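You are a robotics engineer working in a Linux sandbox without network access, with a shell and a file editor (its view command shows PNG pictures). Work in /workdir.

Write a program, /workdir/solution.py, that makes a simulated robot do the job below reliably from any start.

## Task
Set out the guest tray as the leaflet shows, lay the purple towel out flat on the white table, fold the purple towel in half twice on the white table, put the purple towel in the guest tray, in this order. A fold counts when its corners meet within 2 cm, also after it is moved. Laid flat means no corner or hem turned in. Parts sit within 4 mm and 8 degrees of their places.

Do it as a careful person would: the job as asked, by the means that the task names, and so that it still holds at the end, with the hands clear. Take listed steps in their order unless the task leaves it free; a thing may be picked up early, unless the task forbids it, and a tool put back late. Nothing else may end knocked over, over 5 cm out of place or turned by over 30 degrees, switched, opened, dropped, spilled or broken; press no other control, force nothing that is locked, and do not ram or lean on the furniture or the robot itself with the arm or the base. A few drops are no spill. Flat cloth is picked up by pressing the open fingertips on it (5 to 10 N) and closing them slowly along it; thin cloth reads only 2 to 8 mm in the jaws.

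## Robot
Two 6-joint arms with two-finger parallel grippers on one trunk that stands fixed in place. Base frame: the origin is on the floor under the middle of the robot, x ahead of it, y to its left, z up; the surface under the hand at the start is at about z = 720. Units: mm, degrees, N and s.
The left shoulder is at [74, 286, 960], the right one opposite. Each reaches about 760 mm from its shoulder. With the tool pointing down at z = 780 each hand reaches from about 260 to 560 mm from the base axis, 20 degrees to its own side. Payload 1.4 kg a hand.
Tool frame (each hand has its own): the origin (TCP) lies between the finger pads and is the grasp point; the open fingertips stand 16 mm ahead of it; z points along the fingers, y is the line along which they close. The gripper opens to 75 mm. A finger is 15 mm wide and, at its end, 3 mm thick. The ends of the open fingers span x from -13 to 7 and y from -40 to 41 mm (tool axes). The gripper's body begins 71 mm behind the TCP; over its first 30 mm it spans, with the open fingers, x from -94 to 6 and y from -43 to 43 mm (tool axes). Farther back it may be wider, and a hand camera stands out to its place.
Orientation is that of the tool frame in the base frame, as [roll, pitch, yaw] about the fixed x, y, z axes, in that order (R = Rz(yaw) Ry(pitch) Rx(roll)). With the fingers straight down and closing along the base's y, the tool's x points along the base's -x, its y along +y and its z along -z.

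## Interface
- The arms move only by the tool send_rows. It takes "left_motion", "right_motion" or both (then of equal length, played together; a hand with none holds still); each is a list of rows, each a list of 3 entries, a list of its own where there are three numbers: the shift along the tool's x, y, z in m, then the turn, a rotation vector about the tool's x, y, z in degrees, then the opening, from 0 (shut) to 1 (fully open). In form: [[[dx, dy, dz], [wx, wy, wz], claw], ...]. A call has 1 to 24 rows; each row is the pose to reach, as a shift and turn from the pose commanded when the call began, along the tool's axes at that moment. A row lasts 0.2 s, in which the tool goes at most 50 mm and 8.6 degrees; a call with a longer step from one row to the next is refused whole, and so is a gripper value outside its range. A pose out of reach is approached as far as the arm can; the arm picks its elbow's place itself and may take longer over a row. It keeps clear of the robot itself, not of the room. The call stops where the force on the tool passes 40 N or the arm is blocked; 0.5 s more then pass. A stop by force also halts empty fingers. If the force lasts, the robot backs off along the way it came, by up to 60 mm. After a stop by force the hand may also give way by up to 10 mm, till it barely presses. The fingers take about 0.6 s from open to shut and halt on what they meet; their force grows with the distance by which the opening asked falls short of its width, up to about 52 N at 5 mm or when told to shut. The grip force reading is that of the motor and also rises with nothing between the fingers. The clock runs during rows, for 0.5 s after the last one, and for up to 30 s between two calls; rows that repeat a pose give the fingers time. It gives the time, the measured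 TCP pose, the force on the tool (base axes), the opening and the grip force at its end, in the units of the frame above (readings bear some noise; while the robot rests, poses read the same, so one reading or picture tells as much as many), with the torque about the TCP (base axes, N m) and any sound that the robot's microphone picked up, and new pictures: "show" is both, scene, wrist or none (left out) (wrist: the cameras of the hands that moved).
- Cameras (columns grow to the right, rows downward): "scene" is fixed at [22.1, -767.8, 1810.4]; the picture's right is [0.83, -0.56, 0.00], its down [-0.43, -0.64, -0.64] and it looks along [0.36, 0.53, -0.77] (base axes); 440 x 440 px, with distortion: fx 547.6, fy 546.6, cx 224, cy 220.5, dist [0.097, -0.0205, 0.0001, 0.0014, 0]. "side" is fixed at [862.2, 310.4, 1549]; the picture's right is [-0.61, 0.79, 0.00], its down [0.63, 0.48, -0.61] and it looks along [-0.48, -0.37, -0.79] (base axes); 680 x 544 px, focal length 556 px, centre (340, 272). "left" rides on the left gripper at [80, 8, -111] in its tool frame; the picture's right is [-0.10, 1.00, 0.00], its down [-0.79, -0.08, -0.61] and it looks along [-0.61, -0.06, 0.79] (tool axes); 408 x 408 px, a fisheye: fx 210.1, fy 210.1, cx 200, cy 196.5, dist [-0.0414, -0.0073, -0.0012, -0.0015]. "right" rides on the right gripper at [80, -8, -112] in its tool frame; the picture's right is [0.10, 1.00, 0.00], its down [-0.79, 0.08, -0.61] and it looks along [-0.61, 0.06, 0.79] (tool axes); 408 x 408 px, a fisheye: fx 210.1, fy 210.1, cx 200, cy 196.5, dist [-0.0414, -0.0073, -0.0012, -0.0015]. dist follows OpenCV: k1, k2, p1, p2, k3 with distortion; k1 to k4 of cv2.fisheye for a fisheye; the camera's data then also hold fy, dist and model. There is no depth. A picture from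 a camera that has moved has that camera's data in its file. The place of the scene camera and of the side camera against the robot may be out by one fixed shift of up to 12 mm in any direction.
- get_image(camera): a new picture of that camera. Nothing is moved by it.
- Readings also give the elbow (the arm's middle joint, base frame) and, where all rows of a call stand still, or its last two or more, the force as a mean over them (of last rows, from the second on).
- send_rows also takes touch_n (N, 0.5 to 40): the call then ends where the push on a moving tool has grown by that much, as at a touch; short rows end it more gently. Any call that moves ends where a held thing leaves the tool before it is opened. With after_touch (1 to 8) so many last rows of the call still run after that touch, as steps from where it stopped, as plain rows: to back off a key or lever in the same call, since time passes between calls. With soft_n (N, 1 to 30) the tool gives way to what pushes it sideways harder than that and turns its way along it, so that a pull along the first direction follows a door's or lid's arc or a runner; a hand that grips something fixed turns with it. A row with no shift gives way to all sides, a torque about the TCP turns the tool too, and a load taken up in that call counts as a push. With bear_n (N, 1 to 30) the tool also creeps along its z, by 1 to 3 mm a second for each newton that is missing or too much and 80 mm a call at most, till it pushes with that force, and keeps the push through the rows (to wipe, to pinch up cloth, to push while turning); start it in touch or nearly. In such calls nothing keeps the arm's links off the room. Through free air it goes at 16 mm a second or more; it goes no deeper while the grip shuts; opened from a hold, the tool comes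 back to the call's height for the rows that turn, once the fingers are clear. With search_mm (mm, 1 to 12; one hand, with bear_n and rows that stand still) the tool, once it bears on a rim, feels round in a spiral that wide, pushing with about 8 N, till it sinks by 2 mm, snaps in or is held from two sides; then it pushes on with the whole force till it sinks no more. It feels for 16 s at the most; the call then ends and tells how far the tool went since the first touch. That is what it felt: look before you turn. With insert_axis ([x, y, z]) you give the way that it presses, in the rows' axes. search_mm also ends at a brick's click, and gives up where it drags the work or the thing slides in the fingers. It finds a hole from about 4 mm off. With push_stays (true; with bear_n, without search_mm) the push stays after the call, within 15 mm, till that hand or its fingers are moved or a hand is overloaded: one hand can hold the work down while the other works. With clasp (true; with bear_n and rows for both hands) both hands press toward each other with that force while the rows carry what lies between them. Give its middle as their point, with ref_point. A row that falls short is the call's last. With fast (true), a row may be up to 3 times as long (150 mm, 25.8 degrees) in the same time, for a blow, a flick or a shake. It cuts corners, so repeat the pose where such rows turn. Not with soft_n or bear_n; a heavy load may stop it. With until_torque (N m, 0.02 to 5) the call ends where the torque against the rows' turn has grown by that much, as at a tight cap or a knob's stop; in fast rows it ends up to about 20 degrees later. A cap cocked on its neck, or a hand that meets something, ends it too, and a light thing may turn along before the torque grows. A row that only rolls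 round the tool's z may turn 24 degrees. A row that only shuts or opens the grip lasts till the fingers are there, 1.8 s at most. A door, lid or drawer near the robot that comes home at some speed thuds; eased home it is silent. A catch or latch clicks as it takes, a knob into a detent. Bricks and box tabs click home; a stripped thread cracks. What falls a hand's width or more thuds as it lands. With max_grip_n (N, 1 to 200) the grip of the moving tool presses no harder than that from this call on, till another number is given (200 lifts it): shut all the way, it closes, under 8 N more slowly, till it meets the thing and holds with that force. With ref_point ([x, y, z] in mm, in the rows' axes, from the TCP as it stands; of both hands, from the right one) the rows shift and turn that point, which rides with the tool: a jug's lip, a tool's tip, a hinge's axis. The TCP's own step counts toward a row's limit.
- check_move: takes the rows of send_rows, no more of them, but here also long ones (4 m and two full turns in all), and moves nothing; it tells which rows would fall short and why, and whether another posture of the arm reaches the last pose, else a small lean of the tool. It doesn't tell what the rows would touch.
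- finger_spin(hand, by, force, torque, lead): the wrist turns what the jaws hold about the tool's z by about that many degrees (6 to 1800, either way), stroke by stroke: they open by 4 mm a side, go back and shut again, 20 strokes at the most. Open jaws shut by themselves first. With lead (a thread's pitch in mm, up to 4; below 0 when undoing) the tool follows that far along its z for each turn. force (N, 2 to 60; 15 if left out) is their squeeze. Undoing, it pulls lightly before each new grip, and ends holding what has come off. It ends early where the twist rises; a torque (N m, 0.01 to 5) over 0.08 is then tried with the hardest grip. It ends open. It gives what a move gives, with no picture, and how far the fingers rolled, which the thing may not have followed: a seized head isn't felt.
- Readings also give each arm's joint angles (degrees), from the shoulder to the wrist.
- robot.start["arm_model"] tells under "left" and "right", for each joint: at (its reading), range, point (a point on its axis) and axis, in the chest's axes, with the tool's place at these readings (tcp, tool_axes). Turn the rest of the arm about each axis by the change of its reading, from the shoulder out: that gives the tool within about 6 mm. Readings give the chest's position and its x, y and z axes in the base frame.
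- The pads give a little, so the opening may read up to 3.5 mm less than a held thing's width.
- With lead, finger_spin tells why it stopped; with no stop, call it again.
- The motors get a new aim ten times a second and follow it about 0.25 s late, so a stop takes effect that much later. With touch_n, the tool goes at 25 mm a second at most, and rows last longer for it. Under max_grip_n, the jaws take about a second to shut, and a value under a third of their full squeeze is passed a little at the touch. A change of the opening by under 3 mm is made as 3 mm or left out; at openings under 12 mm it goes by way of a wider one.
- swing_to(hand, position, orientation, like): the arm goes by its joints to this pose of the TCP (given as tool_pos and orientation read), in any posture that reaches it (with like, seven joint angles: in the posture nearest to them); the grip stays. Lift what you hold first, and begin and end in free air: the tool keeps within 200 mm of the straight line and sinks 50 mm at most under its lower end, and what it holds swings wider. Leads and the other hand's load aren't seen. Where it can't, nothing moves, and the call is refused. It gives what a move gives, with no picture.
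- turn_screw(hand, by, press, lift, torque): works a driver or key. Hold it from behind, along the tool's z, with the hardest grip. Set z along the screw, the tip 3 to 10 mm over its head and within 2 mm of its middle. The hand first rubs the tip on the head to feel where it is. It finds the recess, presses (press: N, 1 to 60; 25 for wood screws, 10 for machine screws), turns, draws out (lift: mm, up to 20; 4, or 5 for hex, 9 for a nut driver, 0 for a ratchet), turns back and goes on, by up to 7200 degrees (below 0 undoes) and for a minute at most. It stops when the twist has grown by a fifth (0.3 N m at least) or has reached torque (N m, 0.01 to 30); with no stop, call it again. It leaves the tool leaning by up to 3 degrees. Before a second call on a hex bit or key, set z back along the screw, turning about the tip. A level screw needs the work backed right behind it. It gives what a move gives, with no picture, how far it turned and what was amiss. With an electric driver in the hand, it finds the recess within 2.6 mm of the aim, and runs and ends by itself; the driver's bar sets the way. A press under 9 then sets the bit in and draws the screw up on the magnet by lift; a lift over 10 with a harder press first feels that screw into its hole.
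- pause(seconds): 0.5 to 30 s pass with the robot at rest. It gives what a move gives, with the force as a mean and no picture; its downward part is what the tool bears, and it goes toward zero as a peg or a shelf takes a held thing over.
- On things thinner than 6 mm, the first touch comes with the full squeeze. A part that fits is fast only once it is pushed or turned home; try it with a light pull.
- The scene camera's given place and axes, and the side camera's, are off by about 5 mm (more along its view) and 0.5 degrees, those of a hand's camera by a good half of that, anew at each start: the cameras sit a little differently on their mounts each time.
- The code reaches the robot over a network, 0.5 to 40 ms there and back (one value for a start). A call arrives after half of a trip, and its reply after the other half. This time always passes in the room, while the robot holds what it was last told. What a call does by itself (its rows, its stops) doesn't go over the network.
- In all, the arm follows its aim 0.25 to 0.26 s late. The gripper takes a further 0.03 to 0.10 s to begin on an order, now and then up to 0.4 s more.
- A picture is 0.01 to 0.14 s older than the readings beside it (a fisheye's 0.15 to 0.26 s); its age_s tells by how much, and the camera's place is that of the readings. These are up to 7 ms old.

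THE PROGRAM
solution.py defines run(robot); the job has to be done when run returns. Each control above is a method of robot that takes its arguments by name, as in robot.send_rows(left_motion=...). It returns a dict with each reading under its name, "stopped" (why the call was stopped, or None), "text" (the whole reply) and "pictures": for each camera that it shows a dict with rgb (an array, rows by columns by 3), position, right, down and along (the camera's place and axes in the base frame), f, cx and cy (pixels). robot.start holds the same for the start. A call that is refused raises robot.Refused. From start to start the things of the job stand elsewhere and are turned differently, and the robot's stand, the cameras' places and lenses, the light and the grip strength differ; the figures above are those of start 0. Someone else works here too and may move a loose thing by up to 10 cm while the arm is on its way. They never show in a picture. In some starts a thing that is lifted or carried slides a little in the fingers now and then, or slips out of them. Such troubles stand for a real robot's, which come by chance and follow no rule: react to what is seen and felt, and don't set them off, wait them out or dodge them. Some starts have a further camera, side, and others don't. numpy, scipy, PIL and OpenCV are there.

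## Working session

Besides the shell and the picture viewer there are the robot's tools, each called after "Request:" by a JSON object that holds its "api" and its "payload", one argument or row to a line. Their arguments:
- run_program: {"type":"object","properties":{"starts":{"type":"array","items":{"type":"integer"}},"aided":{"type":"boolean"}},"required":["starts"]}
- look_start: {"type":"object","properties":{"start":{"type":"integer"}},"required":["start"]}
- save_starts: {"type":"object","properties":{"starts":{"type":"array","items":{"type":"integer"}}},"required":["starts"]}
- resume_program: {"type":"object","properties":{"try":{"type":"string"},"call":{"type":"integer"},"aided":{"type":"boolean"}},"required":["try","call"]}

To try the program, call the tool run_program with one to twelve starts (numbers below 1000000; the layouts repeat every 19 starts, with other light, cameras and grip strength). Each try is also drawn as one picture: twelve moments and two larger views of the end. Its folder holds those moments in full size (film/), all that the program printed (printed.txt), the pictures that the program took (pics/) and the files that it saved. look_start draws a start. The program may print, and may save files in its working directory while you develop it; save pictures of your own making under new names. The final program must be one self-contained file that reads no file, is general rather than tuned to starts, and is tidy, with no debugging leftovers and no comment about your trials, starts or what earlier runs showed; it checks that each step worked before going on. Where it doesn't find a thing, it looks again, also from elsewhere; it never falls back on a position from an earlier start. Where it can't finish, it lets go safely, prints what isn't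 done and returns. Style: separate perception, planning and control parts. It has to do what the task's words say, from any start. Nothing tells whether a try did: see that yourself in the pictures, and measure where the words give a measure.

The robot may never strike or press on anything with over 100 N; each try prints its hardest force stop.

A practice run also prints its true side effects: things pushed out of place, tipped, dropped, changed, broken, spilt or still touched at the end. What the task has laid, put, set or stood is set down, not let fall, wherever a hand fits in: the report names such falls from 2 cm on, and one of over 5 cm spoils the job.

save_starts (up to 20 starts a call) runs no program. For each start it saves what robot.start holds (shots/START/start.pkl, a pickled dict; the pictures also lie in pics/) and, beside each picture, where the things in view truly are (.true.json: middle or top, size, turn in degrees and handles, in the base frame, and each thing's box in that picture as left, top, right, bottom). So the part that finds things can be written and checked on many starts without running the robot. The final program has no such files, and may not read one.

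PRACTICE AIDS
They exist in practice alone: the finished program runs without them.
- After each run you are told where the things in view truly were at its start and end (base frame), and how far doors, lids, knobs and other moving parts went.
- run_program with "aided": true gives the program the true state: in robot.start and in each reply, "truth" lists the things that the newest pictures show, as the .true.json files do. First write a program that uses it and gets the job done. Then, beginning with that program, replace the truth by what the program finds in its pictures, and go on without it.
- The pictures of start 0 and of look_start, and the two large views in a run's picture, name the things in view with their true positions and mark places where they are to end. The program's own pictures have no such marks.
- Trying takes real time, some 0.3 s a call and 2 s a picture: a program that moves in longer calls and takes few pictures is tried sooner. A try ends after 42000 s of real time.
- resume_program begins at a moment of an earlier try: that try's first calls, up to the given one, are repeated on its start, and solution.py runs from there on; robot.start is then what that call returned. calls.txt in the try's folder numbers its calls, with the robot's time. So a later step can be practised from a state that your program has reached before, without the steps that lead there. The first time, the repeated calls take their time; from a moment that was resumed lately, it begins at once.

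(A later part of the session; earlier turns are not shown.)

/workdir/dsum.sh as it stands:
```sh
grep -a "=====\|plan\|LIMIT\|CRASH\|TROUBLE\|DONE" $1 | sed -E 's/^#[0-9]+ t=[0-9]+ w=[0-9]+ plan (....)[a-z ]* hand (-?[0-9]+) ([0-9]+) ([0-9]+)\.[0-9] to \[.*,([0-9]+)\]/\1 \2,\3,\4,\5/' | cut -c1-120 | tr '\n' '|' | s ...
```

```bash
cd /workdir && cat src/i0_part_plan.py src/b_shapes_parts.py src/b_shapes.py
```

```text
# =============================================================================
# Planning: the parts
# =============================================================================

MOST_LEAN = 62.0
EASING_OPENING = 36.0


def hand_points(opening):
    """Points over the fingers, the gripper's body and its camera, in the tool frame."""
    points = []
    for z in np.arange(FINGERTIP, -66.0, -6.0):
        back = min(np.interp(-z, -FINGER_Z, FINGER_BACK_X), -12.0)
        thick = max(np.interp(-z, -FINGER_Z, FINGER_OUTER_Y), 3.0)
        points += [(x, side * (opening / 2 + y), z) for x in np.linspace(back, FINGER_FRONT_X - 2, 3 + int(-back / 14))
                   for y in (0, thick) for side in (1, -1)]
    points += [(x, y, -71) for x in np.linspace(-94, 10, 8) for y in np.linspace(-50, 50, 7)]
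    points += [(x, y, -94) for x in np.linspace(30, 105, 6) for y in np.linspace(-30, 30, 5)]
    points += [(-94, y, z) for y in np.linspace(-45, 45, 5) for z in np.arange(-91, -200, -20)]
    points += [(x, y, -160) for x in (-40, 20, 105) for y in (-50, 0, 50)]
    return np.array(points, float)


def clear_of_trunk(hand):
    """How far the gripper keeps in front of the robot's trunk, with room to turn."""
    points = hand.outward([(x, y, z) for x in (-94, 105) for y in (-42, 42) for z in (-90, -200)])
    return np.maximum(points[:, 0] - 178, np.abs(points[:, 1]) - 470).min()


def clear_of_pedestal(hand):
    """How far the gripper keeps off the block that the trunk stands on."""
    x, y, z = hand.outward([(x, y, z) for x in (-76, 8) for y in (-59, 59) for z in (-71, -110)]
                           + [(x, 0, z) for x in (50, 85) for z in (-105, -140)] + [(0, -40, 10), (0, 40, 10)]).T
    return np.max([x - 170, np.abs(y) - 470, z - 875], axis=0).min()


def swing_of(model, hand):
    """The hand's yaw, counted through the middle of the range of its wrist."""
    outward = heading(hand.p - model.base)
    return outward + wrap(heading(hand.R[:, 1]) - 90 - outward)


def way_between(model, start, goal):
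    """Poses from start to goal that turn the hand the way that its wrist can, and keep it clear of the trunk."""
    swing = swing_of(model, goal) - swing_of(model, start)
    unswung = Pose(goal.p, turn(UP * -swing) @ goal.R)
    count = 1 + int(max(abs(swing) / 20, norm(start.step_to(unswung)[3:]) / 20, norm(goal.p - start.p) / 60))
    poses = [start.blend(unswung, k / count).nudged(np.r_[0, 0, 0, UP * swing * k / count]) for k in range(1, count)]
    return [pose.shifted(vec(max(-clear_of_trunk(pose), 0), 0, 0)) for pose in poses] + [goal]


class Surroundings:
    """What the right hand and its load have to keep clear of. The leaflet leans behind the board and these points."""

    def __init__(self, scene, parts, before_leaflet=()):
        self.board, self.tray, self.bay_taken = scene.board, scene.tray, scene.bay_taken
        self.leaflet_x = max([BOARD_HALF[0] + 15] + [self.board.inward(point)[0] for point in before_leaflet])
        self.things = standing_solids(scene.tray, parts)
        self.solids = self.things + [
            (scene.board.shifted(UP * (TABLE - 100)), Solid(BOARD_HALF + 500, 0.0, 100.0)),
            (scene.board.shifted(UP * TABLE), Solid(BOARD_HALF, 0.0, BOARD - TABLE)),
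            (scene.tray.shifted(UP * BOARD), Solid(TRAY_HALF, 0.0, TRAY_FLOOR - BOARD))]
        self.solids += [(scene.tray @ on_floor(ring, z=TRAY_FLOOR), Solid((radius, radius), radius, 14.0))
                        for ring, radius in [(ring, 19.4) for ring in BOTTLE_RINGS] + [(JAR_RING, 28.2)]]
        self.solids.append((scene.tray @ on_floor(DISH_FRAME, z=TRAY_FLOOR), Solid(DISH_FRAME_HALF, 0.0, 4.0)))

    def distance(self, points):
        return min(solid.distance(pose.inward(points)).min() for pose, solid in self.solids)

    def gap(self, points):
        """The least distance of these points from the things and from the leaflet."""
        x, _, z = self.board.inward(points).T
        return min((self.leaflet_x + 0.5 * np.maximum(z - TABLE, 70) - x).min(), self.distance(points))

    def way_over(self, model, points, start, goal, margin):
        """Poses that take these points on the hand up, across at the least height that clears all, and down."""
        way = [at_level(pose, 0.0) for pose in [start] + way_between(model, start, goal)]
        swept = np.vstack([a.blend(b, share).outward(points) for a, b in zip(way, way[1:]) for share in np.linspace(0, 1, 6)])
        z = min(start.p[2], goal.p[2])
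        while z < 930 and self.distance(swept + UP * z) < margin:
            z += 5
        across = [at_level(pose, z) for pose in way]
        return [at_level(start, max(z, start.p[2]))] + across[1:-1] + [at_level(goal, max(z, goal.p[2])), goal]

    def free_spots(self, part):
        """Places away from where it is now where a part can be set aside, the roomiest first."""
        def crowding(spot):
            room = min(solid.distance(pose.inward(spot.p + UP * 12)) for pose, solid in self.things)
            return abs(spot.p[0] - 380) / 20 - min(room, 100.0) + max(100 - norm(spot.p - part.pose.p), 0) * upright

        upright = tilt_of(part.pose) < 40
        spots = [self.board @ on_floor((x, y), z=BOARD) for x in range(-90, 130, 20) for y in range(-200, -110, 20)]
        if not self.bay_taken:
            spots += [self.tray @ on_floor((x, y), z=TRAY_FLOOR) for x in range(-70, 90, 35) for y in (35, 70)]
        if part.hue is not None:
            spots += [self.board @ on_floor((x, -305), z=TABLE) for x in range(-70, 90, 35)]
        return sorted(spots, key=crowding)[:9:3]

    def lying_spots(self, part, shoulder):
        """Poses to lay a toppled part down in, its top toward the shoulder: from there the hand can stand it up."""
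        lying = Pose(vec(-part.shape.height / 2, 0, part.shape.half[0]), turn([0, 90, 0]))
        spots = [Pose(spot.p) @ on_floor((0, 0), heading(shoulder - spot.p) + askew) @ lying
                 for spot in self.free_spots(part)[:2] for askew in (0, 35, -35, 70, -70)]
        return [spot for spot in spots if tilt_of(part.pose) > 40 and norm(spot.R[:, 2] - part.pose.R[:, 2]) + norm(spot.p - part.pose.p) / 100 > 0.5]


@dataclass
class Grasp:
    """How the hand takes a part, in the part's frame, how wide it is there, with which opening, and where the part is to be set."""

    grip: Pose
    width: float
    opening: float
    target: Pose


def handling_cost(model, hand, gap):
    """What speaks against a pose of the hand that leaves this gap; infinite if it is ruled out."""
    if gap < 1.5 or clear_of_pedestal(hand) < -10 or lean_of(hand) > MOST_LEAN:
        return math.inf
    room = min(model.room(hand), model.room(hand.shifted(UP * 80)))
    if room < 3:
        return math.inf
    askew = abs(swing_of(model, hand) - heading(hand.p - model.base))
    return 60 / (gap + 0.5) + 25 / room + askew / 60 + lean_of(hand) / 8 + max(8 - clear_of_pedestal(hand), 0) / 2


def spins(part, target, held, model, others):
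    """(cost, pose) of the ways to turn a part that is held like this when it is set on the target, the best first."""
    points, choices = hand_points(release_opening(part)), []
    for spin in np.arange(0.0, 360.0, 15.0 if part.shape.round else 180.0):
        pose = target @ on_floor((0, 0), spin)
        hand = pose @ held.inverse()
        if abs(hand.R[2, 1]) < 0.25:
            choices.append((handling_cost(model, hand, min(others.gap(hand.outward(points)), 14.0)), pose))
    return sorted((choice for choice in choices if choice[0] < math.inf), key=lambda choice: choice[0])


def easing_strokes(model, seat):
    """Hand poses over the dish, in it, and pushing it a little beyond its seat to each side; the fingers' backs slope."""
    places = [(0, 0, 45)] + [(x, y, 10.5) for x, y in ((0, 0), (21, 0), (-21, 0), (0, 0), (0, -25), (0, 23), (0, 0))]
    return [tips_level_at(model, seat.outward(place), seat.yaw - 90) for place in places]


def release_opening(part):
    return min(part.shape.grip_width + 13.0, FULL_OPENING)


def grips(part, crosswise):
    """(grip, width) of the ways to take a part; with `crosswise` also those that won't do at its seat.

    A hold is a point so far up from the shape's grip that lies so far ahead of the TCP.
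    """
    shape, tilt = part.shape, tilt_of(part.pose)
    leans = (0, 8, -8, 16, -16, 24, -24, 32) if tilt < 12 else (0, 15, -15, 30, -30, 45, -45, 60, -60, 75, -75, 90, -90, 105, -105)
    if shape.height < 50:
        holds = [(-9, 9)]
    else:
        holds = [(0, 0)] if tilt < 40 else [(0, 0), (0, 9), (-16, 9), (14, 9), (-32, 11), (0, 13)]
    for lean in leans:
        for up, back in holds:
            for yaw in np.arange(0.0, 360.0, 15.0) if shape.round else (90.0, -90.0):
                for end in (0.0, 180.0) if shape is DISH else (0.0,):
                    grip = Pose(shape.grip + UP * up, hand_axes(yaw, lean)) @ Pose(UP * -back)
                    yield on_floor((0, 0), end) @ grip, shape.grip_width
        if crosswise and shape is SOAP:
            yield from [(Pose(shape.grip, hand_axes(yaw, lean)), 2 * shape.half[1]) for yaw in (0.0, 180.0)]


def plan_grasps(part, target, model, others, crosswise):
    """The grasps that leave room both where the part is and at the target, the roomiest first."""
    shape, choices, at_target = part.shape, [], {}
    for grip, width in grips(part, crosswise):
        hand = part.pose @ grip
        kind = tuple(np.round(np.r_[grip.R[2], grip.p[2]], 2)) if shape.round else len(at_target)
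        if abs(hand.R[2, 1]) > 0.2 or lean_of(hand) > MOST_LEAN or at_target.get(kind) == []:
            continue
        openings = [opening + width - shape.grip_width for opening in shape.openings]
        gaps = [min(others.gap(hand.outward(hand_points(opening))), (opening - width) / 2) for opening in openings]
        shut = others.gap(hand.outward(hand_points(width))) if max(gaps) > 1.5 else 0.0
        cost = handling_cost(model, hand, min(max(gaps), 2 * shut))
        if cost < math.inf and kind not in at_target:
            at_target[kind] = spins(part, target, grip.inverse(), model, others)
        if cost < math.inf and at_target[kind]:
            choices.append((cost + at_target[kind][0][0], Grasp(grip, width, openings[int(np.argmax(gaps))], at_target[kind][0][1])))
    return [grasp for _, grasp in sorted(choices, key=lambda choice: choice[0])]
@dataclass(frozen=True)
class Solid:
    """A box with rounded upright edges, or a cylinder, in a frame in the middle of its foot."""

    half: tuple
    rounding: float
    height: float

    @property
    def round(self):
        return self.rounding == self.half[0]

    def contour(self, z, inset=0.0, step=10.0):
        """Points all round at this height, so far inside the outer face."""
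        angles = np.radians(np.arange(step / 2, 360.0, step))
        ways = np.c_[np.cos(angles), np.sin(angles)]
        flat = ways * max(self.rounding - inset, 0) + np.sign(ways) * (np.array(self.half) - max(self.rounding, inset))
        return np.c_[flat, np.full(len(flat), z)]

    def distance(self, points):
        """How far these points are outside of it."""
        flat = np.abs(points[..., :2]) - (np.array(self.half) - self.rounding)
        aside = np.linalg.norm(np.maximum(flat, 0), axis=-1) + np.minimum(flat.max(axis=-1), 0) - self.rounding
        beyond = np.abs(points[..., 2] - self.height / 2) - self.height / 2
        return np.hypot(np.maximum(aside, 0), np.maximum(beyond, 0)) + np.minimum(np.maximum(aside, beyond), 0)


@dataclass(frozen=True)
class Shape(Solid):
    """A kind of part: its convex pieces as (paint, (height, inset) of their contours), and how it is held."""

    pieces: tuple
    grip: tuple
    grip_width: float
    openings: tuple


BOTTLE = Shape((15.5, 15.5), 15.5, 85.0,
               (("colour", ((0, 0.5), (2, 0), (18.5, 0))), ("white", ((18.5, 0), (49, 0))),
                ("colour", ((49, 0), (59, 0), (66, 1.3), (70, 5))), ("white", ((70, 5), (85, 5)))),
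               (0.0, 0.0, 46.0), 31.0, (60.0, 46.0, 38.0))
DISH = Shape((39.7, 27.5), 9.0, 16.0, (("white", ((15.9, 0.5), (16, 0.5))), ("white", ((0, 2.7), (2, 1.7), (15.9, 0.5)))),
             (37.5, 0.0, 22.0), 4.0, (26.0, 16.0))
SOAP = Shape((31.2, 18.6), 6.7, 23.0, (("colour", ((0, 4.5), (1.3, 1.3), (4.5, 0), (18.5, 0), (21.7, 1.3), (23, 4.5))),),
             (0.0, 0.0, 30.5), 62.0, (75.0, 69.0))
JAR = Shape((24.2, 24.2), 24.2, 56.5, (("pads", ((3, 5.2), (43, 5.2))), ("glass", ((0, 0), (56.5, 0)))),
            (0.0, 0.0, 43.0), 48.0, (72.0, 62.0))
LID = Shape((24.5, 24.5), 24.5, 18.0, (("colour", ((6, 0), (17, 0), (18, 1))),), (0.0, 0.0, 21.0), 49.0, (72.0, 62.0))


@dataclass(eq=False)
class Part:
    """A part with its seat in the tray's frame, and its pose where it was last seen.

    `depth` is how far it sinks below the rim of its seat, `hue_range` how far its colour may be from `hue`,
    and its least saturation. `base` is the part that it is set on, if any.
    """

    name: str
    shape: Shape
    seat: np.ndarray
    depth: float
    hue: float = None
    hue_range: tuple = None
    base: "Part" = None
    pose: Pose = None


def part_points(shape):
    return np.vstack([shape.contour(z, step=30.0) for z in np.linspace(0, shape.height, 4)])


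def others_of(part, parts):
    """All but this part, the one that it is set on, and the one that is set on it."""
    return [other for other in parts if part not in (other, other.base) and other is not part.base]


def leaflet_parts():
    """The parts in the order in which the leaflet has them set out."""
    rings = [at_height(ring, TRAY_FLOOR) for ring in BOTTLE_RINGS]
    dish = Part("soap dish", DISH, at_height(DISH_FRAME, TRAY_FLOOR), 5.0)
    jar = Part("jar", JAR, at_height(JAR_RING, TRAY_FLOOR), 12.0)
    return [Part("shampoo bottle", BOTTLE, rings[0], 14.0, 106, (20, 0.28)),
            Part("conditioner bottle", BOTTLE, rings[1], 14.0, 218, (24, 0.28)),
            Part("body wash bottle", BOTTLE, rings[2], 14.0, 20, (8, 0.42)),
            Part("lotion bottle", BOTTLE, rings[3], 14.0, 343, (22, 0.2)),
            dish, Part("soap", SOAP, dish.seat + UP * 5, 11.0, 52, (8, 0.35), dish),
            jar, Part("lid", LID, jar.seat + UP * 49.5, 6.5, 35, (8, 0.22), jar)]




# =============================================================================
# Known shapes (mm). The world frame is the base frame, levelled on the tray.
# =============================================================================

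TABLE = 720.0
BOARD = 728.0
TRAY_FLOOR = 734.0
TRAY_TOP = 754.0

# In the tray's frame: its middle is the origin, and the towel bay is on the +y side.
TRAY_HALF = vec(134.0, 153.0)
TRAY_WALL = 6.0
DIVIDER_Y = -36.1
BOTTLE_RINGS = [vec(x, -61.5) for x in (96.0, 32.0, -32.0, -96.0)]
JAR_RING = vec(63.8, -114.1)
DISH_FRAME = vec(-63.8, -114.2)
DISH_FRAME_HALF = vec(42.0, 30.0)
BAY = vec(0.0, 57.0)
BAY_HALF = vec(128.0, 90.0)
BOARD_MIDDLE = vec(-10.3, -77.3)
BOARD_HALF = vec(165.0, 240.0)

# In the tool frame, with y counted from a finger's pad.
FULL_OPENING = 75.0
FINGERTIP = 16.0
FINGER_Z = vec(14.0, 6.0, -4.0, -16.0, -28.0, -40.0, -60.0)
FINGER_BACK_X = vec(-7.1, -14.5, -21.6, -29.1, -36.2, -45.0, -80.0)
FINGER_OUTER_Y = vec(-0.3, 2.3, 4.0, 6.1, 11.1, 16.1, 24.5)
FINGER_FRONT_X = 9.5
FINGER_END = vec(5.85, 1.5, FINGERTIP)

TOWEL_LENGTH = 410.0
TOWEL_WIDTH = 270.0
STRIPE_PITCH = TOWEL_LENGTH / 6
STRIPE_WIDTH = 8.0
LAYER = 4.5
```

```bash
cd /workdir && for k in $(seq 171 182); do echo "== $k"; awk '/plan soap hand/{f=1} /plan jar/{f=0} f' runs/045_start$k/out.txt | grep -E "plan|shut|load|down|open|check|seat|watch" | cut -c1-170 | tail -12; done | head -150
```

```text
== 171
#155 t=293 w=1259 plan soap hand -92 0 75.0 to [332,-216,739] 0 0
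#157 t=300 w=1275   watch soap [13,16,0] | err [-1,-2,0] seat [-51,-169,-11] tilt 0
#159 t=303 w=1283   watch soap [4,9,0] | err [0,-1,0] seat [-51,-169,-11] tilt 0
#164 t=308 w=1301 shut 61.5 [1,16,1] | err [-2,-1,-1] seat [-49,-169,-11] tilt 0
#168 t=315 w=1335   load 86 92 [-13,-1,334] bias [-2,5,-3] | err [1,-2,-3] seat [-2,2,37] tilt 1
#170 t=317 w=1350   load 80 93 [-7,-1,323] bias [-1,6,-2] | err [0,-2,-1] seat [0,0,20] tilt 1
#175 t=326 w=1384 down 1.2 [-44,-8] [0,0,0]
#176 t=327 w=1391 down -1.3 [-39,-12] [-1,0,4]
#177 t=328 w=1396 open 75.1 | err [-1,-2,-1] seat [-3,1,0] tilt 0
#179 t=330 w=1403   seat soap [-34,-8,-25] 0.8 -1
#179 t=330 w=1403 check 64 64 | err [-1,-2,-1] seat [-3,1,0] tilt 0
#179 t=330 w=1403   seat soap [-34,-8,-25] 0.8 -1
== 172
#160 t=308 w=1379 plan soap hand -89 0 75.0 to [302,-264,739] 0 0
#162 t=315 w=1402   watch soap [19,-12,0] | err [0,-2,0] seat [-51,-169,-11] tilt 0
#164 t=317 w=1410   watch soap [5,5,0] | err [0,-2,0] seat [-51,-169,-11] tilt 0
#169 t=323 w=1431 shut 61.4 [-20,31,-8] | err [-3,-2,-1] seat [-48,-169,-11] tilt 0
#173 t=329 w=1461   load 90 97 [17,-1,331] bias [-1,4,-3] | err [0,-2,-2] seat [-3,1,39] tilt 1
#175 t=331 w=1473   load 71 98 [23,0,319] bias [-2,6,-8] | err [1,-1,0] seat [1,-1,16] tilt 1
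#179 t=338 w=1503 down 2.2 [-17,-8] [-1,0,0]
#180 t=339 w=1511 down -0.5 [-4,9] [0,-1,5]
#181 t=341 w=1520 open 74.6 | err [1,-2,-1] seat [-1,3,0] tilt 0
#183 t=343 w=1528   seat soap [-8,14,-22] 1.6 -1
#183 t=343 w=1528 check 68 68 | err [1,-2,-1] seat [-1,3,0] tilt 0
#183 t=343 w=1528   seat soap [-8,14,-22] 1.6 -1
== 173
#155 t=299 w=1277 plan soap hand -92 0 75.0 to [302,-306,739] 0 0
#157 t=305 w=1292   watch soap [24,2,0] | err [-1,-3,0] seat [-51,-169,-11] tilt 0
#159 t=307 w=1301   watch soap [3,4,0] | err [-1,-3,0] seat [-51,-169,-11] tilt 0
#164 t=314 w=1324 shut 61.5 [-1,-5,13] | err [-1,-3,0] seat [-51,-169,-11] tilt 0
#168 t=320 w=1357   load 93 94 [-18,0,335] bias [-10,5,-11] | err [2,-1,0] seat [-2,-1,33] tilt 5
#170 t=323 w=1370   load 69 92 [-14,-1,325] bias [-2,4,-5] | err [1,-2,0] seat [0,1,15] tilt 5
#174 t=330 w=1401 down 2.7 [-18,0] [0,0,0]
#175 t=331 w=1409 down 0.9 [-8,3] [-1,-1,6]
#176 t=333 w=1420 open 75.0 | err [0,-2,1] seat [-1,3,0] tilt 0
#178 t=335 w=1429   seat soap [-13,18,-16] 2.5 0
#178 t=335 w=1429 check 64 64 | err [0,-2,1] seat [-1,3,0] tilt 0
#178 t=335 w=1429   seat soap [-13,18,-16] 2.5 0
== 174
#159 t=298 w=1255 plan soap hand -91 24 69.0 to [284,-366,739] 0 0
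#161 t=304 w=1269   watch soap [4,2,0] | err [-1,-2,0] seat [-51,-169,-11] tilt 0
#163 t=307 w=1277   watch soap [14,10,0] | err [0,-1,0] seat [-51,-169,-11] tilt 0
#168 t=313 w=1300 shut 61.4 [-15,20,9] | err [-3,-1,-1] seat [-48,-169,-11] tilt 0
#172 t=319 w=1342   load 71 71 [87,-1,285] bias [0,0,0] | err [0,-2,-2] seat [3,2,40] tilt 0
#174 t=322 w=1356   load 60 65 [84,-1,289] bias [0,0,0] | err [0,-3,-2] seat [-1,1,17] tilt 1
#177 t=327 w=1377 down 2.4 [-30,5] [0,0,0]
#178 t=328 w=1384 down -1.3 [-35,9] [-1,1,6]
#179 t=329 w=1387 open 74.5 | err [0,-2,-1] seat [-3,3,0] tilt 0
#181 t=331 w=1395   seat soap [-32,18,-15] 0.4 0
#181 t=331 w=1395 check 38 38 | err [0,-2,-1] seat [-3,3,0] tilt 0
#181 t=331 w=1395   seat soap [-32,18,-15] 0.4 0
== 175
#147 t=291 w=1235 plan soap hand -92 0 75.0 to [290,-276,739] 0 0
#149 t=298 w=1249   watch soap [30,14,0] | err [-1,-3,0] seat [-51,-169,-11] tilt 0
#151 t=300 w=1258   watch soap [6,15,0] | err [-1,-1,0] seat [-51,-169,-11] tilt 0
#155 t=305 w=1275 shut 61.5 [7,-3,1] | err [-1,-1,-1] seat [-51,-169,-11] tilt 0
#159 t=311 w=1316   load 94 95 [-21,-2,326] bias [-4,-1,-7] | err [0,-2,-3] seat [1,2,40] tilt 1
#161 t=314 w=1330   load 69 85 [-15,-1,308] bias [-4,4,-6] | err [1,-1,0] seat [-1,0,17] tilt 1
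#165 t=321 w=1360 down 2.7 [-13,-3] [0,0,1]
#166 t=322 w=1367 down -0.7 [-15,-1] [-1,0,5]
#167 t=324 w=1374 open 74.4 | err [-1,-1,-1] seat [-1,1,0] tilt 0
#169 t=326 w=1381   seat soap [-10,-2,-24] 0.9 -1
#169 t=326 w=1381 check 67 67 | err [-1,-1,-1] seat [-1,1,0] tilt 0
#169 t=326 w=1381   seat soap [-10,-2,-24] 0.9 -1
== 176
#202 t=398 w=1765 plan soap hand 87 24 69.0 to [296,-402,739] 0 0
#205 t=409 w=1807   watch soap [0,33,0] | err [1,1,0] seat [-21,-167,-11] tilt 0
#207 t=412 w=1818   watch soap [3,4,0] | err [1,1,0] seat [-21,-167,-11] tilt 0
#212 t=418 w=1847 shut 61.5 [-19,18,9] | err [2,1,0] seat [-22,-167,-11] tilt 0
#217 t=431 w=1934   load 88 96 [-71,0,301] bias [-6,-11,11] | err [0,0,-2] seat [0,3,35] tilt 1
#219 t=433 w=1949   load 89 95 [-72,0,304] bias [-7,-5,7] | err [0,0,-2] seat [1,1,17] tilt 2
#223 t=440 w=1988 down 2.0 [-16,10] [-1,0,0]
#224 t=441 w=1997 down -1.3 [-13,8] [0,0,2]
#225 t=442 w=2002 open 74.5 | err [-1,-2,0] seat [-1,2,0] tilt 0
#227 t=444 w=2011   seat soap [-13,14,-27] 2.2 0
#227 t=444 w=2011 check 74 74 | err [-1,-2,0] seat [-1,2,0] tilt 0
#227 t=444 w=2011   seat soap [-13,14,-27] 2.2 0
== 177
#176 t=364 w=1527 plan soap hand -93 0 75.0 to [296,-258,739] 0 0
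#178 t=371 w=1548   watch soap [26,10,0] | err [-1,-2,0] seat [-51,-169,-11] tilt 0
#180 t=373 w=1559   watch soap [10,10,0] | err [1,-1,0] seat [-51,-169,-11] tilt 0
#186 t=381 w=1588 shut 61.4 [8,2,12] | err [1,-1,-1] seat [-51,-169,-11] tilt 0
#190 t=387 w=1627   load 93 93 [-23,-1,308] bias [1,5,-7] | err [0,-1,-3] seat [1,-2,39] tilt 1
#192 t=389 w=1641   load 75 84 [-18,0,295] bias [-3,8,-3] | err [0,-1,-1] seat [0,0,17] tilt 1
#195 t=394 w=1668 down 1.2 [-26,2] [1,-1,0]
#196 t=396 w=1676 down -1.2 [-19,3] [-1,0,5]
#197 t=397 w=1683 open 74.6 | err [0,-1,-1] seat [-2,2,0] tilt 0
#199 t=399 w=1694   seat soap [-22,4,-14] 1.4 -1
#199 t=399 w=1694 check 62 64 | err [0,-1,-1] seat [-2,2,0] tilt 0
#199 t=399 w=1694   seat soap [-22,4,-14] 1.4 -1
== 178
#184 t=368 w=1543 plan soap hand -91 0 75.0 to [284,-186,739] 0 0
#186 t=374 w=1561   watch soap [58,7,0] | err [1,0,1] seat [-51,-169,-11] tilt 0
#188 t=377 w=1570   watch soap [-1,14,0] | err [1,1,0] seat [-51,-169,-11] tilt 0
#194 t=384 w=1596 shut 61.6 [-17,28,-3] | err [-2,1,-1] seat [-48,-169,-11] tilt 0
#198 t=391 w=1637   load 90 91 [-17,-1,342] bias [0,9,-2] | err [1,-2,-2] seat [-2,-3,37] tilt 1
#200 t=393 w=1651   load 72 91 [-12,0,328] bias [0,9,-5] | err [1,-2,-1] seat [0,0,18] tilt 0
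#205 t=401 w=1693 down 2.1 [-14,-7] [0,1,0]
#206 t=403 w=1701 down -0.6 [-18,-7] [-1,0,5]
#207 t=404 w=1706 open 75.0 | err [0,-2,-1] seat [-2,2,0] tilt 0
#209 t=405 w=1715   seat soap [-19,-2,-20] 1.4 0
#209 t=405 w=1715 check 65 65 | err [0,-2,-1] seat [-2,2,0] tilt 0
#209 t=405 w=1715   seat soap [-19,-2,-20] 1.4 0
== 179
#153 t=287 w=1207 plan soap hand -95 16 69.0 to [290,-294,739] 0 0
#155 t=293 w=1222   watch soap [7,16,0] | err [-1,-2,0] seat [-25,-188,-11] tilt 0
#157 t=296 w=1230   watch soap [6,-3,0] | err [0,-2,1] seat [-25,-188,-11] tilt 0
#162 t=302 w=1249 shut 61.6 [-3,-3,12] | err [1,-2,0] seat [-26,-188,-11] tilt 0
#166 t=308 w=1282   load 90 91 [-52,0,267] bias [-4,4,-5] | err [0,-1,-2] seat [1,-1,40] tilt 1
#168 t=311 w=1296   load 88 92 [-53,1,270] bias [-1,1,1] | err [0,-1,-2] seat [-1,0,18] tilt 1
#172 t=318 w=1325 down 2.0 [-25,0] [0,0,0]
#173 t=319 w=1332 down -0.3 [-26,1] [-2,-2,6]
#174 t=321 w=1343 open 74.9 | err [-1,-3,0] seat [-1,3,0] tilt 0
#176 t=323 w=1352   seat soap [-7,26,-16] 1.3 -1
#176 t=323 w=1352 check 72 74 | err [-1,-3,0] seat [-1,3,0] tilt 0
#176 t=323 w=1352   seat soap [-7,26,-16] 1.3 -1
== 180
#203 t=398 w=1704 plan soap hand -79 8 69.0 to [386,-180,739] 0 3
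#205 t=410 w=1720   watch soap [1,1,0] | err [0,0,0] seat [-24,-190,-11] tilt 0
#207 t=412 w=1732   watch soap [-1,4,0] | err [0,0,0] seat [-24,-190,-11] tilt 0
#210 t=416 w=1749 shut 61.5 [5,-5,6] | err [0,0,0] seat [-24,-190,-11] tilt 0
#214 t=422 w=1789   load 91 91 [-46,0,321] bias [-4,2,-5] | err [0,-1,-3] seat [1,-1,39] tilt 0
#216 t=425 w=1803   load 75 90 [-49,0,327] bias [-1,1,-2] | err [0,-1,-3] seat [0,0,18] tilt 0
#221 t=433 w=1849 down 0.2 [-28,1] [0,0,0]
#222 t=434 w=1858 down -3.2 [-18,4] [-1,0,3]
#223 t=436 w=1863 open 75.0 | err [-1,-1,-3] seat [-1,1,0] tilt 0
#225 t=437 w=1872   seat soap [-16,-2,-26] 2.2 0
#225 t=437 w=1872 check 68 68 | err [-1,-1,-3] seat [-1,1,0] tilt 0
#225 t=437 w=1872   seat soap [-16,-2,-26] 2.2 0
== 181
#161 t=299 w=1303 plan soap hand -91 32 69.0 to [278,-288,739] 0 1
#163 t=306 w=1316   watch soap [11,8,0] | err [0,0,0] seat [-21,-162,-11] tilt 0
#165 t=308 w=1326   watch soap [-1,-5,0] | err [0,-1,0] seat [-21,-162,-11] tilt 0
#168 t=312 w=1338 shut 61.4 [-1,-8,4] | err [0,-1,-1] seat [-21,-162,-11] tilt 0
#173 t=326 w=1421   load 87 106 [118,4,262] bias [0,0,0] | err [-2,1,0] seat [0,0,36] tilt 1
#175 t=328 w=1431   load 101 105 [118,5,262] bias [0,0,0] | err [-1,1,-1] seat [3,-1,16] tilt 2
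#179 t=334 w=1456 down 2.9 [-23,12] [-1,0,0]
#180 t=336 w=1462 down 0.8 [-26,11] [-1,0,6]
#181 t=337 w=1466 open 74.9 | err [-1,2,1] seat [-1,-1,0] tilt 0
#183 t=338 w=1473   seat soap [-24,5,-12] 1.8 -2
#183 t=338 w=1473 check 66 69 | err [-1,2,1] seat [-1,-1,0] tilt 0
#183 t=338 w=1473   seat soap [-24,5,-12] 1.8 -2
== 182
#161 t=300 w=1264 plan soap hand -92 0 75.0 to [284,-246,739] 0 0
#163 t=307 w=1276   watch soap [20,-1,0] | err [0,-2,0] seat [-51,-169,-11] tilt 0
#165 t=309 w=1286   watch soap [-1,2,0] | err [0,-2,0] seat [-51,-169,-11] tilt 0
#170 t=315 w=1302 shut 61.4 [7,-3,17] | err [0,-2,-1] seat [-51,-169,-11] tilt 0
#174 t=321 w=1338   load 93 97 [-11,1,306] bias [-1,8,-5] | err [1,-2,-2] seat [0,0,38] tilt 0
#176 t=324 w=1351   load 71 85 [-8,3,295] bias [1,7,-3] | err [0,-2,-1] seat [-1,1,18] tilt 1
```

```bash
cd /workdir && cat src/e_parts.py
```

```text
# =============================================================================
# Perception: the parts
# =============================================================================

STANDING = vec(12.0, 12.0, 0.05, 0.05, 0.05, 12.0)
RESTING = vec(8.0, 8.0, 4.0, 8.0, 8.0, 12.0)
IN_FINGERS = vec(4.0, 0.4, 3.0, 0.5, 3.0, 0.5)
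HELD_BY_WALL = vec(4.0, 0.4, 3.0, 0.5, 0.4, 0.5)


def standing_solids(tray, parts):
    """(pose, solid) of the tray's walls and of those parts whose place is known."""
    x, y = TRAY_HALF - TRAY_WALL / 2
    walls = [((0, at), (TRAY_HALF[0], TRAY_WALL / 2)) for at in (-y, DIVIDER_Y, y)]
    walls += [((at, 0), (TRAY_WALL / 2, TRAY_HALF[1])) for at in (-x, x)]
    return ([(tray @ on_floor(middle, z=BOARD), Solid(half, 0.0, TRAY_TOP - BOARD)) for middle, half in walls]
            + [(part.pose, part.shape) for part in parts if part.pose is not None])


def tilt_of(pose):
    return math.degrees(math.acos(np.clip(pose.R[2, 2], -1, 1)))


def silhouette(shape, eye, spacing, sunk=0.0):
    """Points on the outlines of a shape's pieces as they are seen from `eye`, their directions, and their paints.

    What is lower than `sunk` is hidden by the rim of a seat.
    """
    along = unit(UP * shape.height / 2 - eye)
    right = unit(np.cross(along, [0.3, 0.9, 0.1]))
    axes = np.array([right, np.cross(along, right), along]).T

    def flat(points):
        local = (points - eye) @ axes
        return local[:, :2] / np.maximum(local[:, 2:], 5.0)

    outline, in_front = [], []
    for paint, contours in sorted(shape.pieces, key=lambda piece: abs(np.mean(piece[1], axis=0)[0] - eye[2])):
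        corners = np.vstack([shape.contour(max(z, sunk), inset) for z, inset in contours])
        corners = corners[cv2.convexHull(flat(corners).astype(np.float32), returnPoints=False)[:, 0]]
        sides = np.roll(corners, -1, axis=0) - corners
        hull = flat(corners)
        hull_sides = np.roll(hull, -1, axis=0) - hull
        lengths = np.linalg.norm(hull_sides, axis=1) + 1e-12
        marks = np.arange(0.0, lengths.sum(), spacing)
        index = np.searchsorted(np.cumsum(lengths), marks, side="right")
        points = corners[index] + sides[index] * (1 - (np.cumsum(lengths)[index] - marks) / lengths[index])[:, None]
        shown = np.ones(len(points), bool)
        for normals, offsets in in_front if paint != "glass" else ():
            shown &= (flat(points) @ normals.T - offsets).max(axis=1) > spacing / 2
        normals = np.c_[hull_sides[:, 1], -hull_sides[:, 0]] / lengths[:, None]
        if paint != "glass":
            in_front.append((normals, np.sum(normals * hull, axis=1)))
        outline += [(point, unit(side), paint) for point, side in zip(points[shown], sides[index][shown])]
    return [np.array(column) for column in zip(*outline)]


@dataclass
class Sighting:
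    """A part's pose in a picture, with the number of outline points that bear it out and of those in sight."""

    pose: Pose
    agreeing: int
    in_sight: int
    usual_share: float

    @property
    def merit(self):
        return self.agreeing - self.usual_share * self.in_sight

    @property
    def sure(self):
        return self.agreeing > 22 and self.merit > 0


def fit_part(sights, part, pose, spread, reaches, frame=None):
    """The pose near the given one that the pictures show; `spread` is how far it may be off, in that frame.

    Without a frame the part is taken to rest on something.
    """
    rests, frame = frame is None, frame or Pose(pose.outward(UP * part.shape.height / 2))
    local = frame.inverse() @ pose

    def pose_at(values):
        return frame @ Pose().nudged(values) @ local

    def edges_at(values):
        traces, normals, in_sight, rates = zip(*[sight.edges(part, pose_at, values) for sight in sights])
        cuts = np.cumsum([len(own) for own in normals])[:-1]
        return (lambda v: np.vstack([pixels_at(v) for pixels_at in traces]), np.vstack(normals), np.concatenate(in_sight),
                lambda spots: np.vstack([rate(own) for rate, own in zip(rates, np.split(spots, cuts))]))

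    fit = fit_edges(edges_at, spread, reaches)
    pose = pose_at(fit.values)
    if rests and spread[2] > 1:
        pose = max(sights, key=lambda sight: sight.view.shows(sight.view.project(pose.p[None]))[0]).above_floor(part, pose)
    return Sighting(pose, fit.agreeing, fit.in_sight, {JAR: 0.27, BOTTLE: 0.38}.get(part.shape, 0.5))


class PartSight:
    """Finds parts in one picture, by laying their outlines on the edges of their paints."""

    def __init__(self, view, scene, parts):
        self.view, self.scene, self.parts = view, scene, parts
        self.pale = ((view.saturation < np.interp(view.value, (70, 130), (0.09, 0.17))) & (view.value > 62)).astype(np.float32)
        whiteness = view.rgb.min(axis=2)
        milkiness = 0.4 * cv2.GaussianBlur(whiteness, (0, 0), 0.8) - 250 * view.saturation
        anything = np.ones_like(self.pale)
        self.paints = {"white": (whiteness, self.pale, 1 - self.pale), "pads": (milkiness, self.pale, anything),
                       "glass": (milkiness, (view.saturation > 0.07).astype(np.float32), anything)}

    def paint(self, paint, part):
        """How much of a paint each pixel has, which pixels are of it, and which may be next to it."""
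        name = part.name if paint == "colour" else paint
        if name not in self.paints:
            mask = self.view.coloured(part.hue, *part.hue_range)
            self.paints[name] = self.view.rgb @ np.cos(np.radians(part.hue - vec(0, 120, 240))).astype(np.float32), mask, 1 - mask
        return self.paints[name]

    def blocked(self, points, part):
        """Which of these points lie behind another part or a wall of the tray."""
        ways = self.view.camera.p - points
        rays = points[:, None] + ways[:, None] / np.linalg.norm(ways, axis=1)[:, None, None] * np.arange(3.0, 130, 7)[:, None]
        solids = standing_solids(self.scene.tray, [other for other in self.parts if other is not part])
        return np.any([solid.distance(pose.inward(rays)).min(axis=1) < 1.0 for pose, solid in solids], axis=0)

    def edges(self, part, pose_at, values):
        """The part's outline at pose_at(values), as fit_edges wants it."""
        view, now = self.view, pose_at(values)
        off_seat = self.scene.tray.inward(now.p) - part.seat
        sunk = part.depth - max(off_seat[2], 0) - 1 if norm(off_seat[:2]) < 8 and part.base is None else 0.0
        points, ways, painted = silhouette(part.shape, now.inward(view.camera.p), 2.0 / view.focal[0], sunk)
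        pixels = view.project(now.outward(points))
        normals = outward_normals(pixels, view.project(now.outward(points + 0.3 * ways)))
        in_sight = view.shows(pixels) & view.shows(pixels + 2 * normals) & ~self.blocked(now.outward(points), part)

        def rate(spots):
            rating = np.zeros(spots.shape[:2])
            for paint in set(painted):
                amount, mask, beside = self.paint(paint, part)
                own = painted == paint
                at, out = spots[own], normals[own, None]
                inside, outside = sample(amount, at - 2.2 * out), sample(amount, at + 2.2 * out)
                apart = (sample(beside, at + 2.2 * out) > 0.5) | (outside < 0.72 * inside)
                step = sample(amount, at - 0.9 * out) - sample(amount, at + 0.9 * out)
                rating[own] = (step - 5) * (sample(mask, at - 2.2 * out) > 0.5) * apart
            return rating

        return lambda v: view.project(pose_at(v).outward(points)), normals, in_sight, rate

    def fit(self, part, pose, spread, reaches, frame=None):
        return fit_part([self], part, pose, spread, reaches, frame)

    def candidates(self, part, z, count):
        """Places at this height where the picture shows a spot of the part's paint and size."""
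        view, cell = self.view, 3.0
        flat = np.stack(np.meshgrid(np.arange(-240.0, 215, cell), np.arange(-350.0, 260, cell), indexing="ij"), axis=-1)
        grid = self.scene.board.outward(np.dstack([flat, np.full(flat.shape[:2], z)]))
        pixels = view.project(grid)
        evidence = sample(self.pale if part.hue is None else self.paint("colour", part)[1], pixels) * view.shows(pixels)
        if part.hue is None:
            evidence *= np.all(np.abs(self.scene.board.inward(view.on_plane(pixels, BOARD))[..., :2]) < BOARD_HALF - 4, axis=-1)
        elif part.shape is LID:
            evidence *= np.any(np.abs(self.scene.tray.inward(view.on_plane(pixels, TRAY_TOP - 8))[..., :2]) > TRAY_HALF + 8, axis=-1)
        blur = min(part.shape.half) / cell * 0.55
        spots = cv2.GaussianBlur(evidence, (0, 0), blur) - 0.5 * cv2.GaussianBlur(evidence, (0, 0), 2.5 * blur)
        peaks = np.argwhere((spots == ndimage.maximum_filter(spots, 9)) & (spots > 0.12))
        return [grid[i, j] for i, j in sorted(peaks, key=lambda peak: -spots[tuple(peak)])[:count]]

    def floor_at(self, place):
        in_tray = np.all(np.abs(self.scene.tray.inward(place)[:2]) < TRAY_HALF)
        return TRAY_FLOOR if in_tray else BOARD if np.all(np.abs(self.scene.board.inward(place)[:2]) < BOARD_HALF) else TABLE

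    def above_floor(self, part, pose):
        """The pose drawn toward the camera till nothing of the part is under the floor."""
        depth = max(self.floor_at(point) - point[2] for point in pose.outward(part_points(part.shape)))
        way = self.view.camera.p - pose.p
        return pose.shifted(way / way[2] * max(depth - 1, 0))

    def standing(self, part):
        """Sightings of a part that stands upright anywhere, the best first."""
        shape = part.shape
        yaws = (0.0,) if shape.round else np.arange(0.0, 180.0, 22.5)
        sightings = [self.fit(part, on_floor(place, yaw, self.floor_at(place)), STANDING, (10, 7, 5, 3, 2))
                     for place in self.candidates(part, BOARD + 0.7 * shape.height, 4) for yaw in yaws]
        return sorted(sightings, key=lambda sighting: -sighting.merit)

    def toppled(self, part):
        """Sightings of a part that lies or leans anywhere, the best first."""
        shape = part.shape
        tilts = (0.0, 15.0) if shape.height < 50 else (30.0, 60.0, 88.0)
        sightings = []
        for place in self.candidates(part, TRAY_TOP, 2):
            for axes in [turn([0, 0, yaw]) @ turn([0, tilt, 0]) for tilt in tilts for yaw in range(0, 360, 30)]:
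                middle = place + unit(self.view.camera.p - place) * 25 * max(axes[2, 2] - 0.3, 0) * (shape.height > 50)
                sightings.append(self.fit(part, Pose(middle - axes[:, 2] * 0.65 * shape.height, axes), 2 * RESTING, (12, 8, 5)))
        sightings = sorted(sightings, key=lambda sighting: -sighting.merit)[:8]
        sightings = [self.fit(part, sighting.pose, 2 * RESTING, (7, 5, 3, 2, 2)) for sighting in sightings]
        return sorted(sightings, key=lambda sighting: -sighting.merit)

    def on_level(self, pose):
        return tilt_of(pose) < 1 and abs(pose.p[2] - self.floor_at(pose.p)) < 1

    def freedom(self, pose):
        return STANDING if self.on_level(pose) else RESTING

    def near(self, part, pose):
        """The part at this pose, or near there."""
        return self.fit(part, pose, self.freedom(pose), (8, 5, 3, 2, 2))

    def vacant(self, part, pose):
        """Whether no other part is known to be there."""
        middle = pose.outward(UP * part.shape.height / 2)
        return all(other.shape.distance(other.pose.inward(middle)) > 6 for other in others_of(part, self.parts) if other.pose)

    def as_before(self, part):
        return [] if part.pose is None else [self.near(part, part.pose)]

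    def in_fingers(self, part, held):
        """The part as the fingers have it, given how they had it before; it may have slid."""
        hand, spread = self.view.hand, HELD_BY_WALL if part.shape is DISH else IN_FINGERS
        slides = [vec(0, 0, 0), UP * -7, UP * -14, UP * -22]
        sightings = [self.fit(part, (hand @ held).shifted(slide), spread, (7, 5, 3, 2, 2), hand) for slide in slides]
        return max(sightings, key=lambda sighting: sighting.merit * (1.1 if sighting is sightings[0] else 1))


def locate(part, sights, least_if_moved, may_lean):
    """The pose of a part that several pictures together bear out best; None if they bear out none."""
    most, best = 12.0, None
    for search in (PartSight.as_before, PartSight.standing, PartSight.toppled):
        for found in [found for sight in sights for found in search(sight, part)[:2] if found.sure and sight.vacant(part, found.pose)]:
            seen = fit_part(sights, part, found.pose, sights[0].freedom(found.pose), (5, 3, 2, 2))
            if seen.merit > most:
                most, best = seen.merit, seen.pose
        trace("  locate", part.name, search.__name__, round(most), best and best.p)  #dev
        if best is not None and not may_lean and (most > 24 or part.shape is not BOTTLE):
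            break
        most = max(most if best is None else 1.15 * most + 3, least_if_moved)
    return best
```

```bash
cd /workdir && for k in 171 174 179 182; do echo "== $k"; grep -E "^#[0-9]+ t=[0-9]+ w=[0-9]+ (plan|down|  ease|open)" runs/045_start$k/out.txt | sed -E 's/^#[0-9]+ t=[0-9]+ w=[0-9]+ //' | cut -c1-90 | awk '/^plan/{printf "\n%s:", $0; next} /ease/{e=$2; next} /^down/{ if(e!=""){printf " E%s", e; e=""}; printf " D%s%s", $2, $3; next} /^open/{printf " O%s", $7}'; echo; done
```

```text
== 171

plan shampoo bottle hand -119 0 60.0 to [492,-164,734] 0 0: E[5,1,0,1,1,-2] D3.9[-11,0] D0.4[-11,4] O[-1,0,0]
plan conditioner bottle hand 36 8 60.0 to [428,-164,734] 0 0: E[4,-3,2,1,-4,1] D4.0[-2,3] D2.0[-3,-1] O[-1,0,0]
plan body wash bottle hand -15 16 60.0 to [364,-164,734] 0 0: E[10,-1,10,0,1,2] D3.5[6,7] D0.2[7,7] O[-1,0,0]
plan lotion bottle hand 3 0 60.0 to [300,-164,734] 0 0: E[1,-4,5,-1,-1,3] D3.5[-7,-9] D1.4[-7,-7] O[-1,0,0]
plan soap dish hand -88 0 26.0 to [332,-216,734] 0 0: E[2,8,13,0,-1,0] D2.3[-16,-2] O[-2,1,0]
plan soap hand -92 0 75.0 to [332,-216,739] 0 0: E[20,1,15,0,-6,0] D1.2[-44,-8] D-1.3[-39,-12] O[-3,1,0]
plan jar hand -14 0 72.0 to [460,-216,734] 0 0: E[0,3,-3,-1,3,-2] D3.9[-4,-8] D0.1[-1,-4] O[-1,1,0]
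plan lid hand 4 0 62.0 to [460,-216,784] 0 0: E[21,-6,5,2,-6,2] D-0.7[-10,-4] D-0.8[-10,-3] O[-2,0,0]
== 174

plan shampoo bottle hand -91 0 60.0 to [444,-314,734] 0 0: E[-2,2,-7,-2,1,-1] D5.1[-2,1] D-1.8[0,-1] O[0,2,0]
plan conditioner bottle hand 3 8 60.0 to [380,-314,734] 0 0: E[-3,-3,3,1,0,0] D5.8[2,6] D0.8[0,5] O[0,0,0]
plan body wash bottle hand 86 0 60.0 to [316,-314,734] 0 0: E[6,5,-1,0,-2,1] D4.5[-3,-5] D0.5[0,-6] O[-1,0,0]
plan lotion bottle hand -18 0 60.0 to [252,-314,734] 0 0: E[0,3,-7,1,0,0] D5.8[-2,2] D0.6[1,1] O[0,0,0]
plan soap dish hand -88 0 26.0 to [284,-366,734] 0 0: E[-10,-2,-8,1,2,0] D0.9[-6,3] O[1,1,0]
plan soap hand -91 24 69.0 to [284,-366,739] 0 0: E[3,4,-2,0,1,3] D2.4[-30,5] D-1.3[-35,9] O[-3,3,0]
plan jar hand -46 0 72.0 to [412,-366,734] 0 0: E[5,5,-10,-1,0,1] D3.5[2,9] D-0.8[3,7] O[0,1,0]
plan lid hand 32 0 62.0 to [412,-366,784] 0 0: E[0,1,-5,-3,-1,1] D-1.2[1,-4] D-1.2[2,1] O[-1,1,0] D[410,-166,757]8.2
== 179

plan shampoo bottle hand -119 0 60.0 to [450,-242,734] 0 0: E[-6,-5,2,0,2,-2] D8.0[0,3] D-1.0[2,4] O[-1,0,0]
plan conditioner bottle hand 4 0 60.0 to [386,-242,734] 0 0: E[-2,1,-8,0,0,0] D7.1[2,4] D-0.7[2,4] O[-1,0,0]
plan body wash bottle hand -60 0 60.0 to [322,-242,734] 0 0: E[4,1,5,-3,0,-4] D5.3[-1,4] D-1.0[-2,7] O[0,0,0]
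plan lotion bottle hand -8 0 60.0 to [258,-242,734] 0 0: E[-1,-2,10,0,-2,-1] D5.2[-5,1] D-0.5[-6,1] O[-1,0,0]
plan soap dish hand -88 0 26.0 to [290,-294,734] 0 0: E[-3,5,4,0,1,0] D3.0[-11,5] O[-1,0,0]
plan soap hand -95 16 69.0 to [290,-294,739] 0 0: E[4,-1,13,-2,-1,2] D2.0[-25,0] D-0.3[-26,1] O[-1,3,0]
plan jar hand -39 0 72.0 to [418,-294,734] 0 0: E[4,3,1,-3,-1,2] D3.7[0,-11] D-0.6[0,-9] O[-1,0,0]
plan lid hand 53 0 62.0 to [418,-294,784] 0 1: E[5,-2,-2,0,-1,3] D-0.0[15,-3] D-0.1[15,-1] O[0,2,0]
== 182

plan shampoo bottle hand -29 0 60.0 to [444,-194,734] 0 0: E[-3,3,-11,2,1,1] D6.4[-8,11] D-2.5[-10,15] O[0,0,0]
plan conditioner bottle hand -3 8 60.0 to [380,-194,734] 0 0: E[-29,-9,-3,-2,8,-2] D6.2[2,8] D0.4[0,6] O[0,0,0]
plan body wash bottle hand -71 0 60.0 to [316,-194,734] 0 0: E[-6,2,-13,-1,4,-1] D6.0[3,1] D1.2[2,2] O[-1,0,0]
plan lotion bottle hand -2 0 60.0 to [252,-194,734] 0 0: E[-6,8,-7,1,-2,-4] D11.0[-27,-12] E[-5,3,-6,0,-1,-2] D5.2[-6,9] D-1.7[-9,5] O[0,0,0]
plan soap dish hand -88 0 26.0 to [284,-246,734] 0 0: E[8,8,1,1,0,1] D0.3[-7,-2] O[-1,0,0]
plan soap hand -92 0 75.0 to [284,-246,739] 0 0: E[-2,1,-3,-3,1,-1] D3.1[0,-4] D-0.8[-13,-3] O[-2,2,0]
plan jar hand -30 0 72.0 to [412,-246,734] 0 0: E[-1,-6,-13,0,-2,-2] D3.3[0,1] D-0.4[1,3] O[-1,0,0]
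plan lid hand 54 0 62.0 to [412,-246,784] 0 1: E[-5,0,7,2,2,0] D5.2[-27,3] E[-3,-4,-6,0,3,0] D1.0[18,3] D1.0[19,1] O[0,0,0]
```

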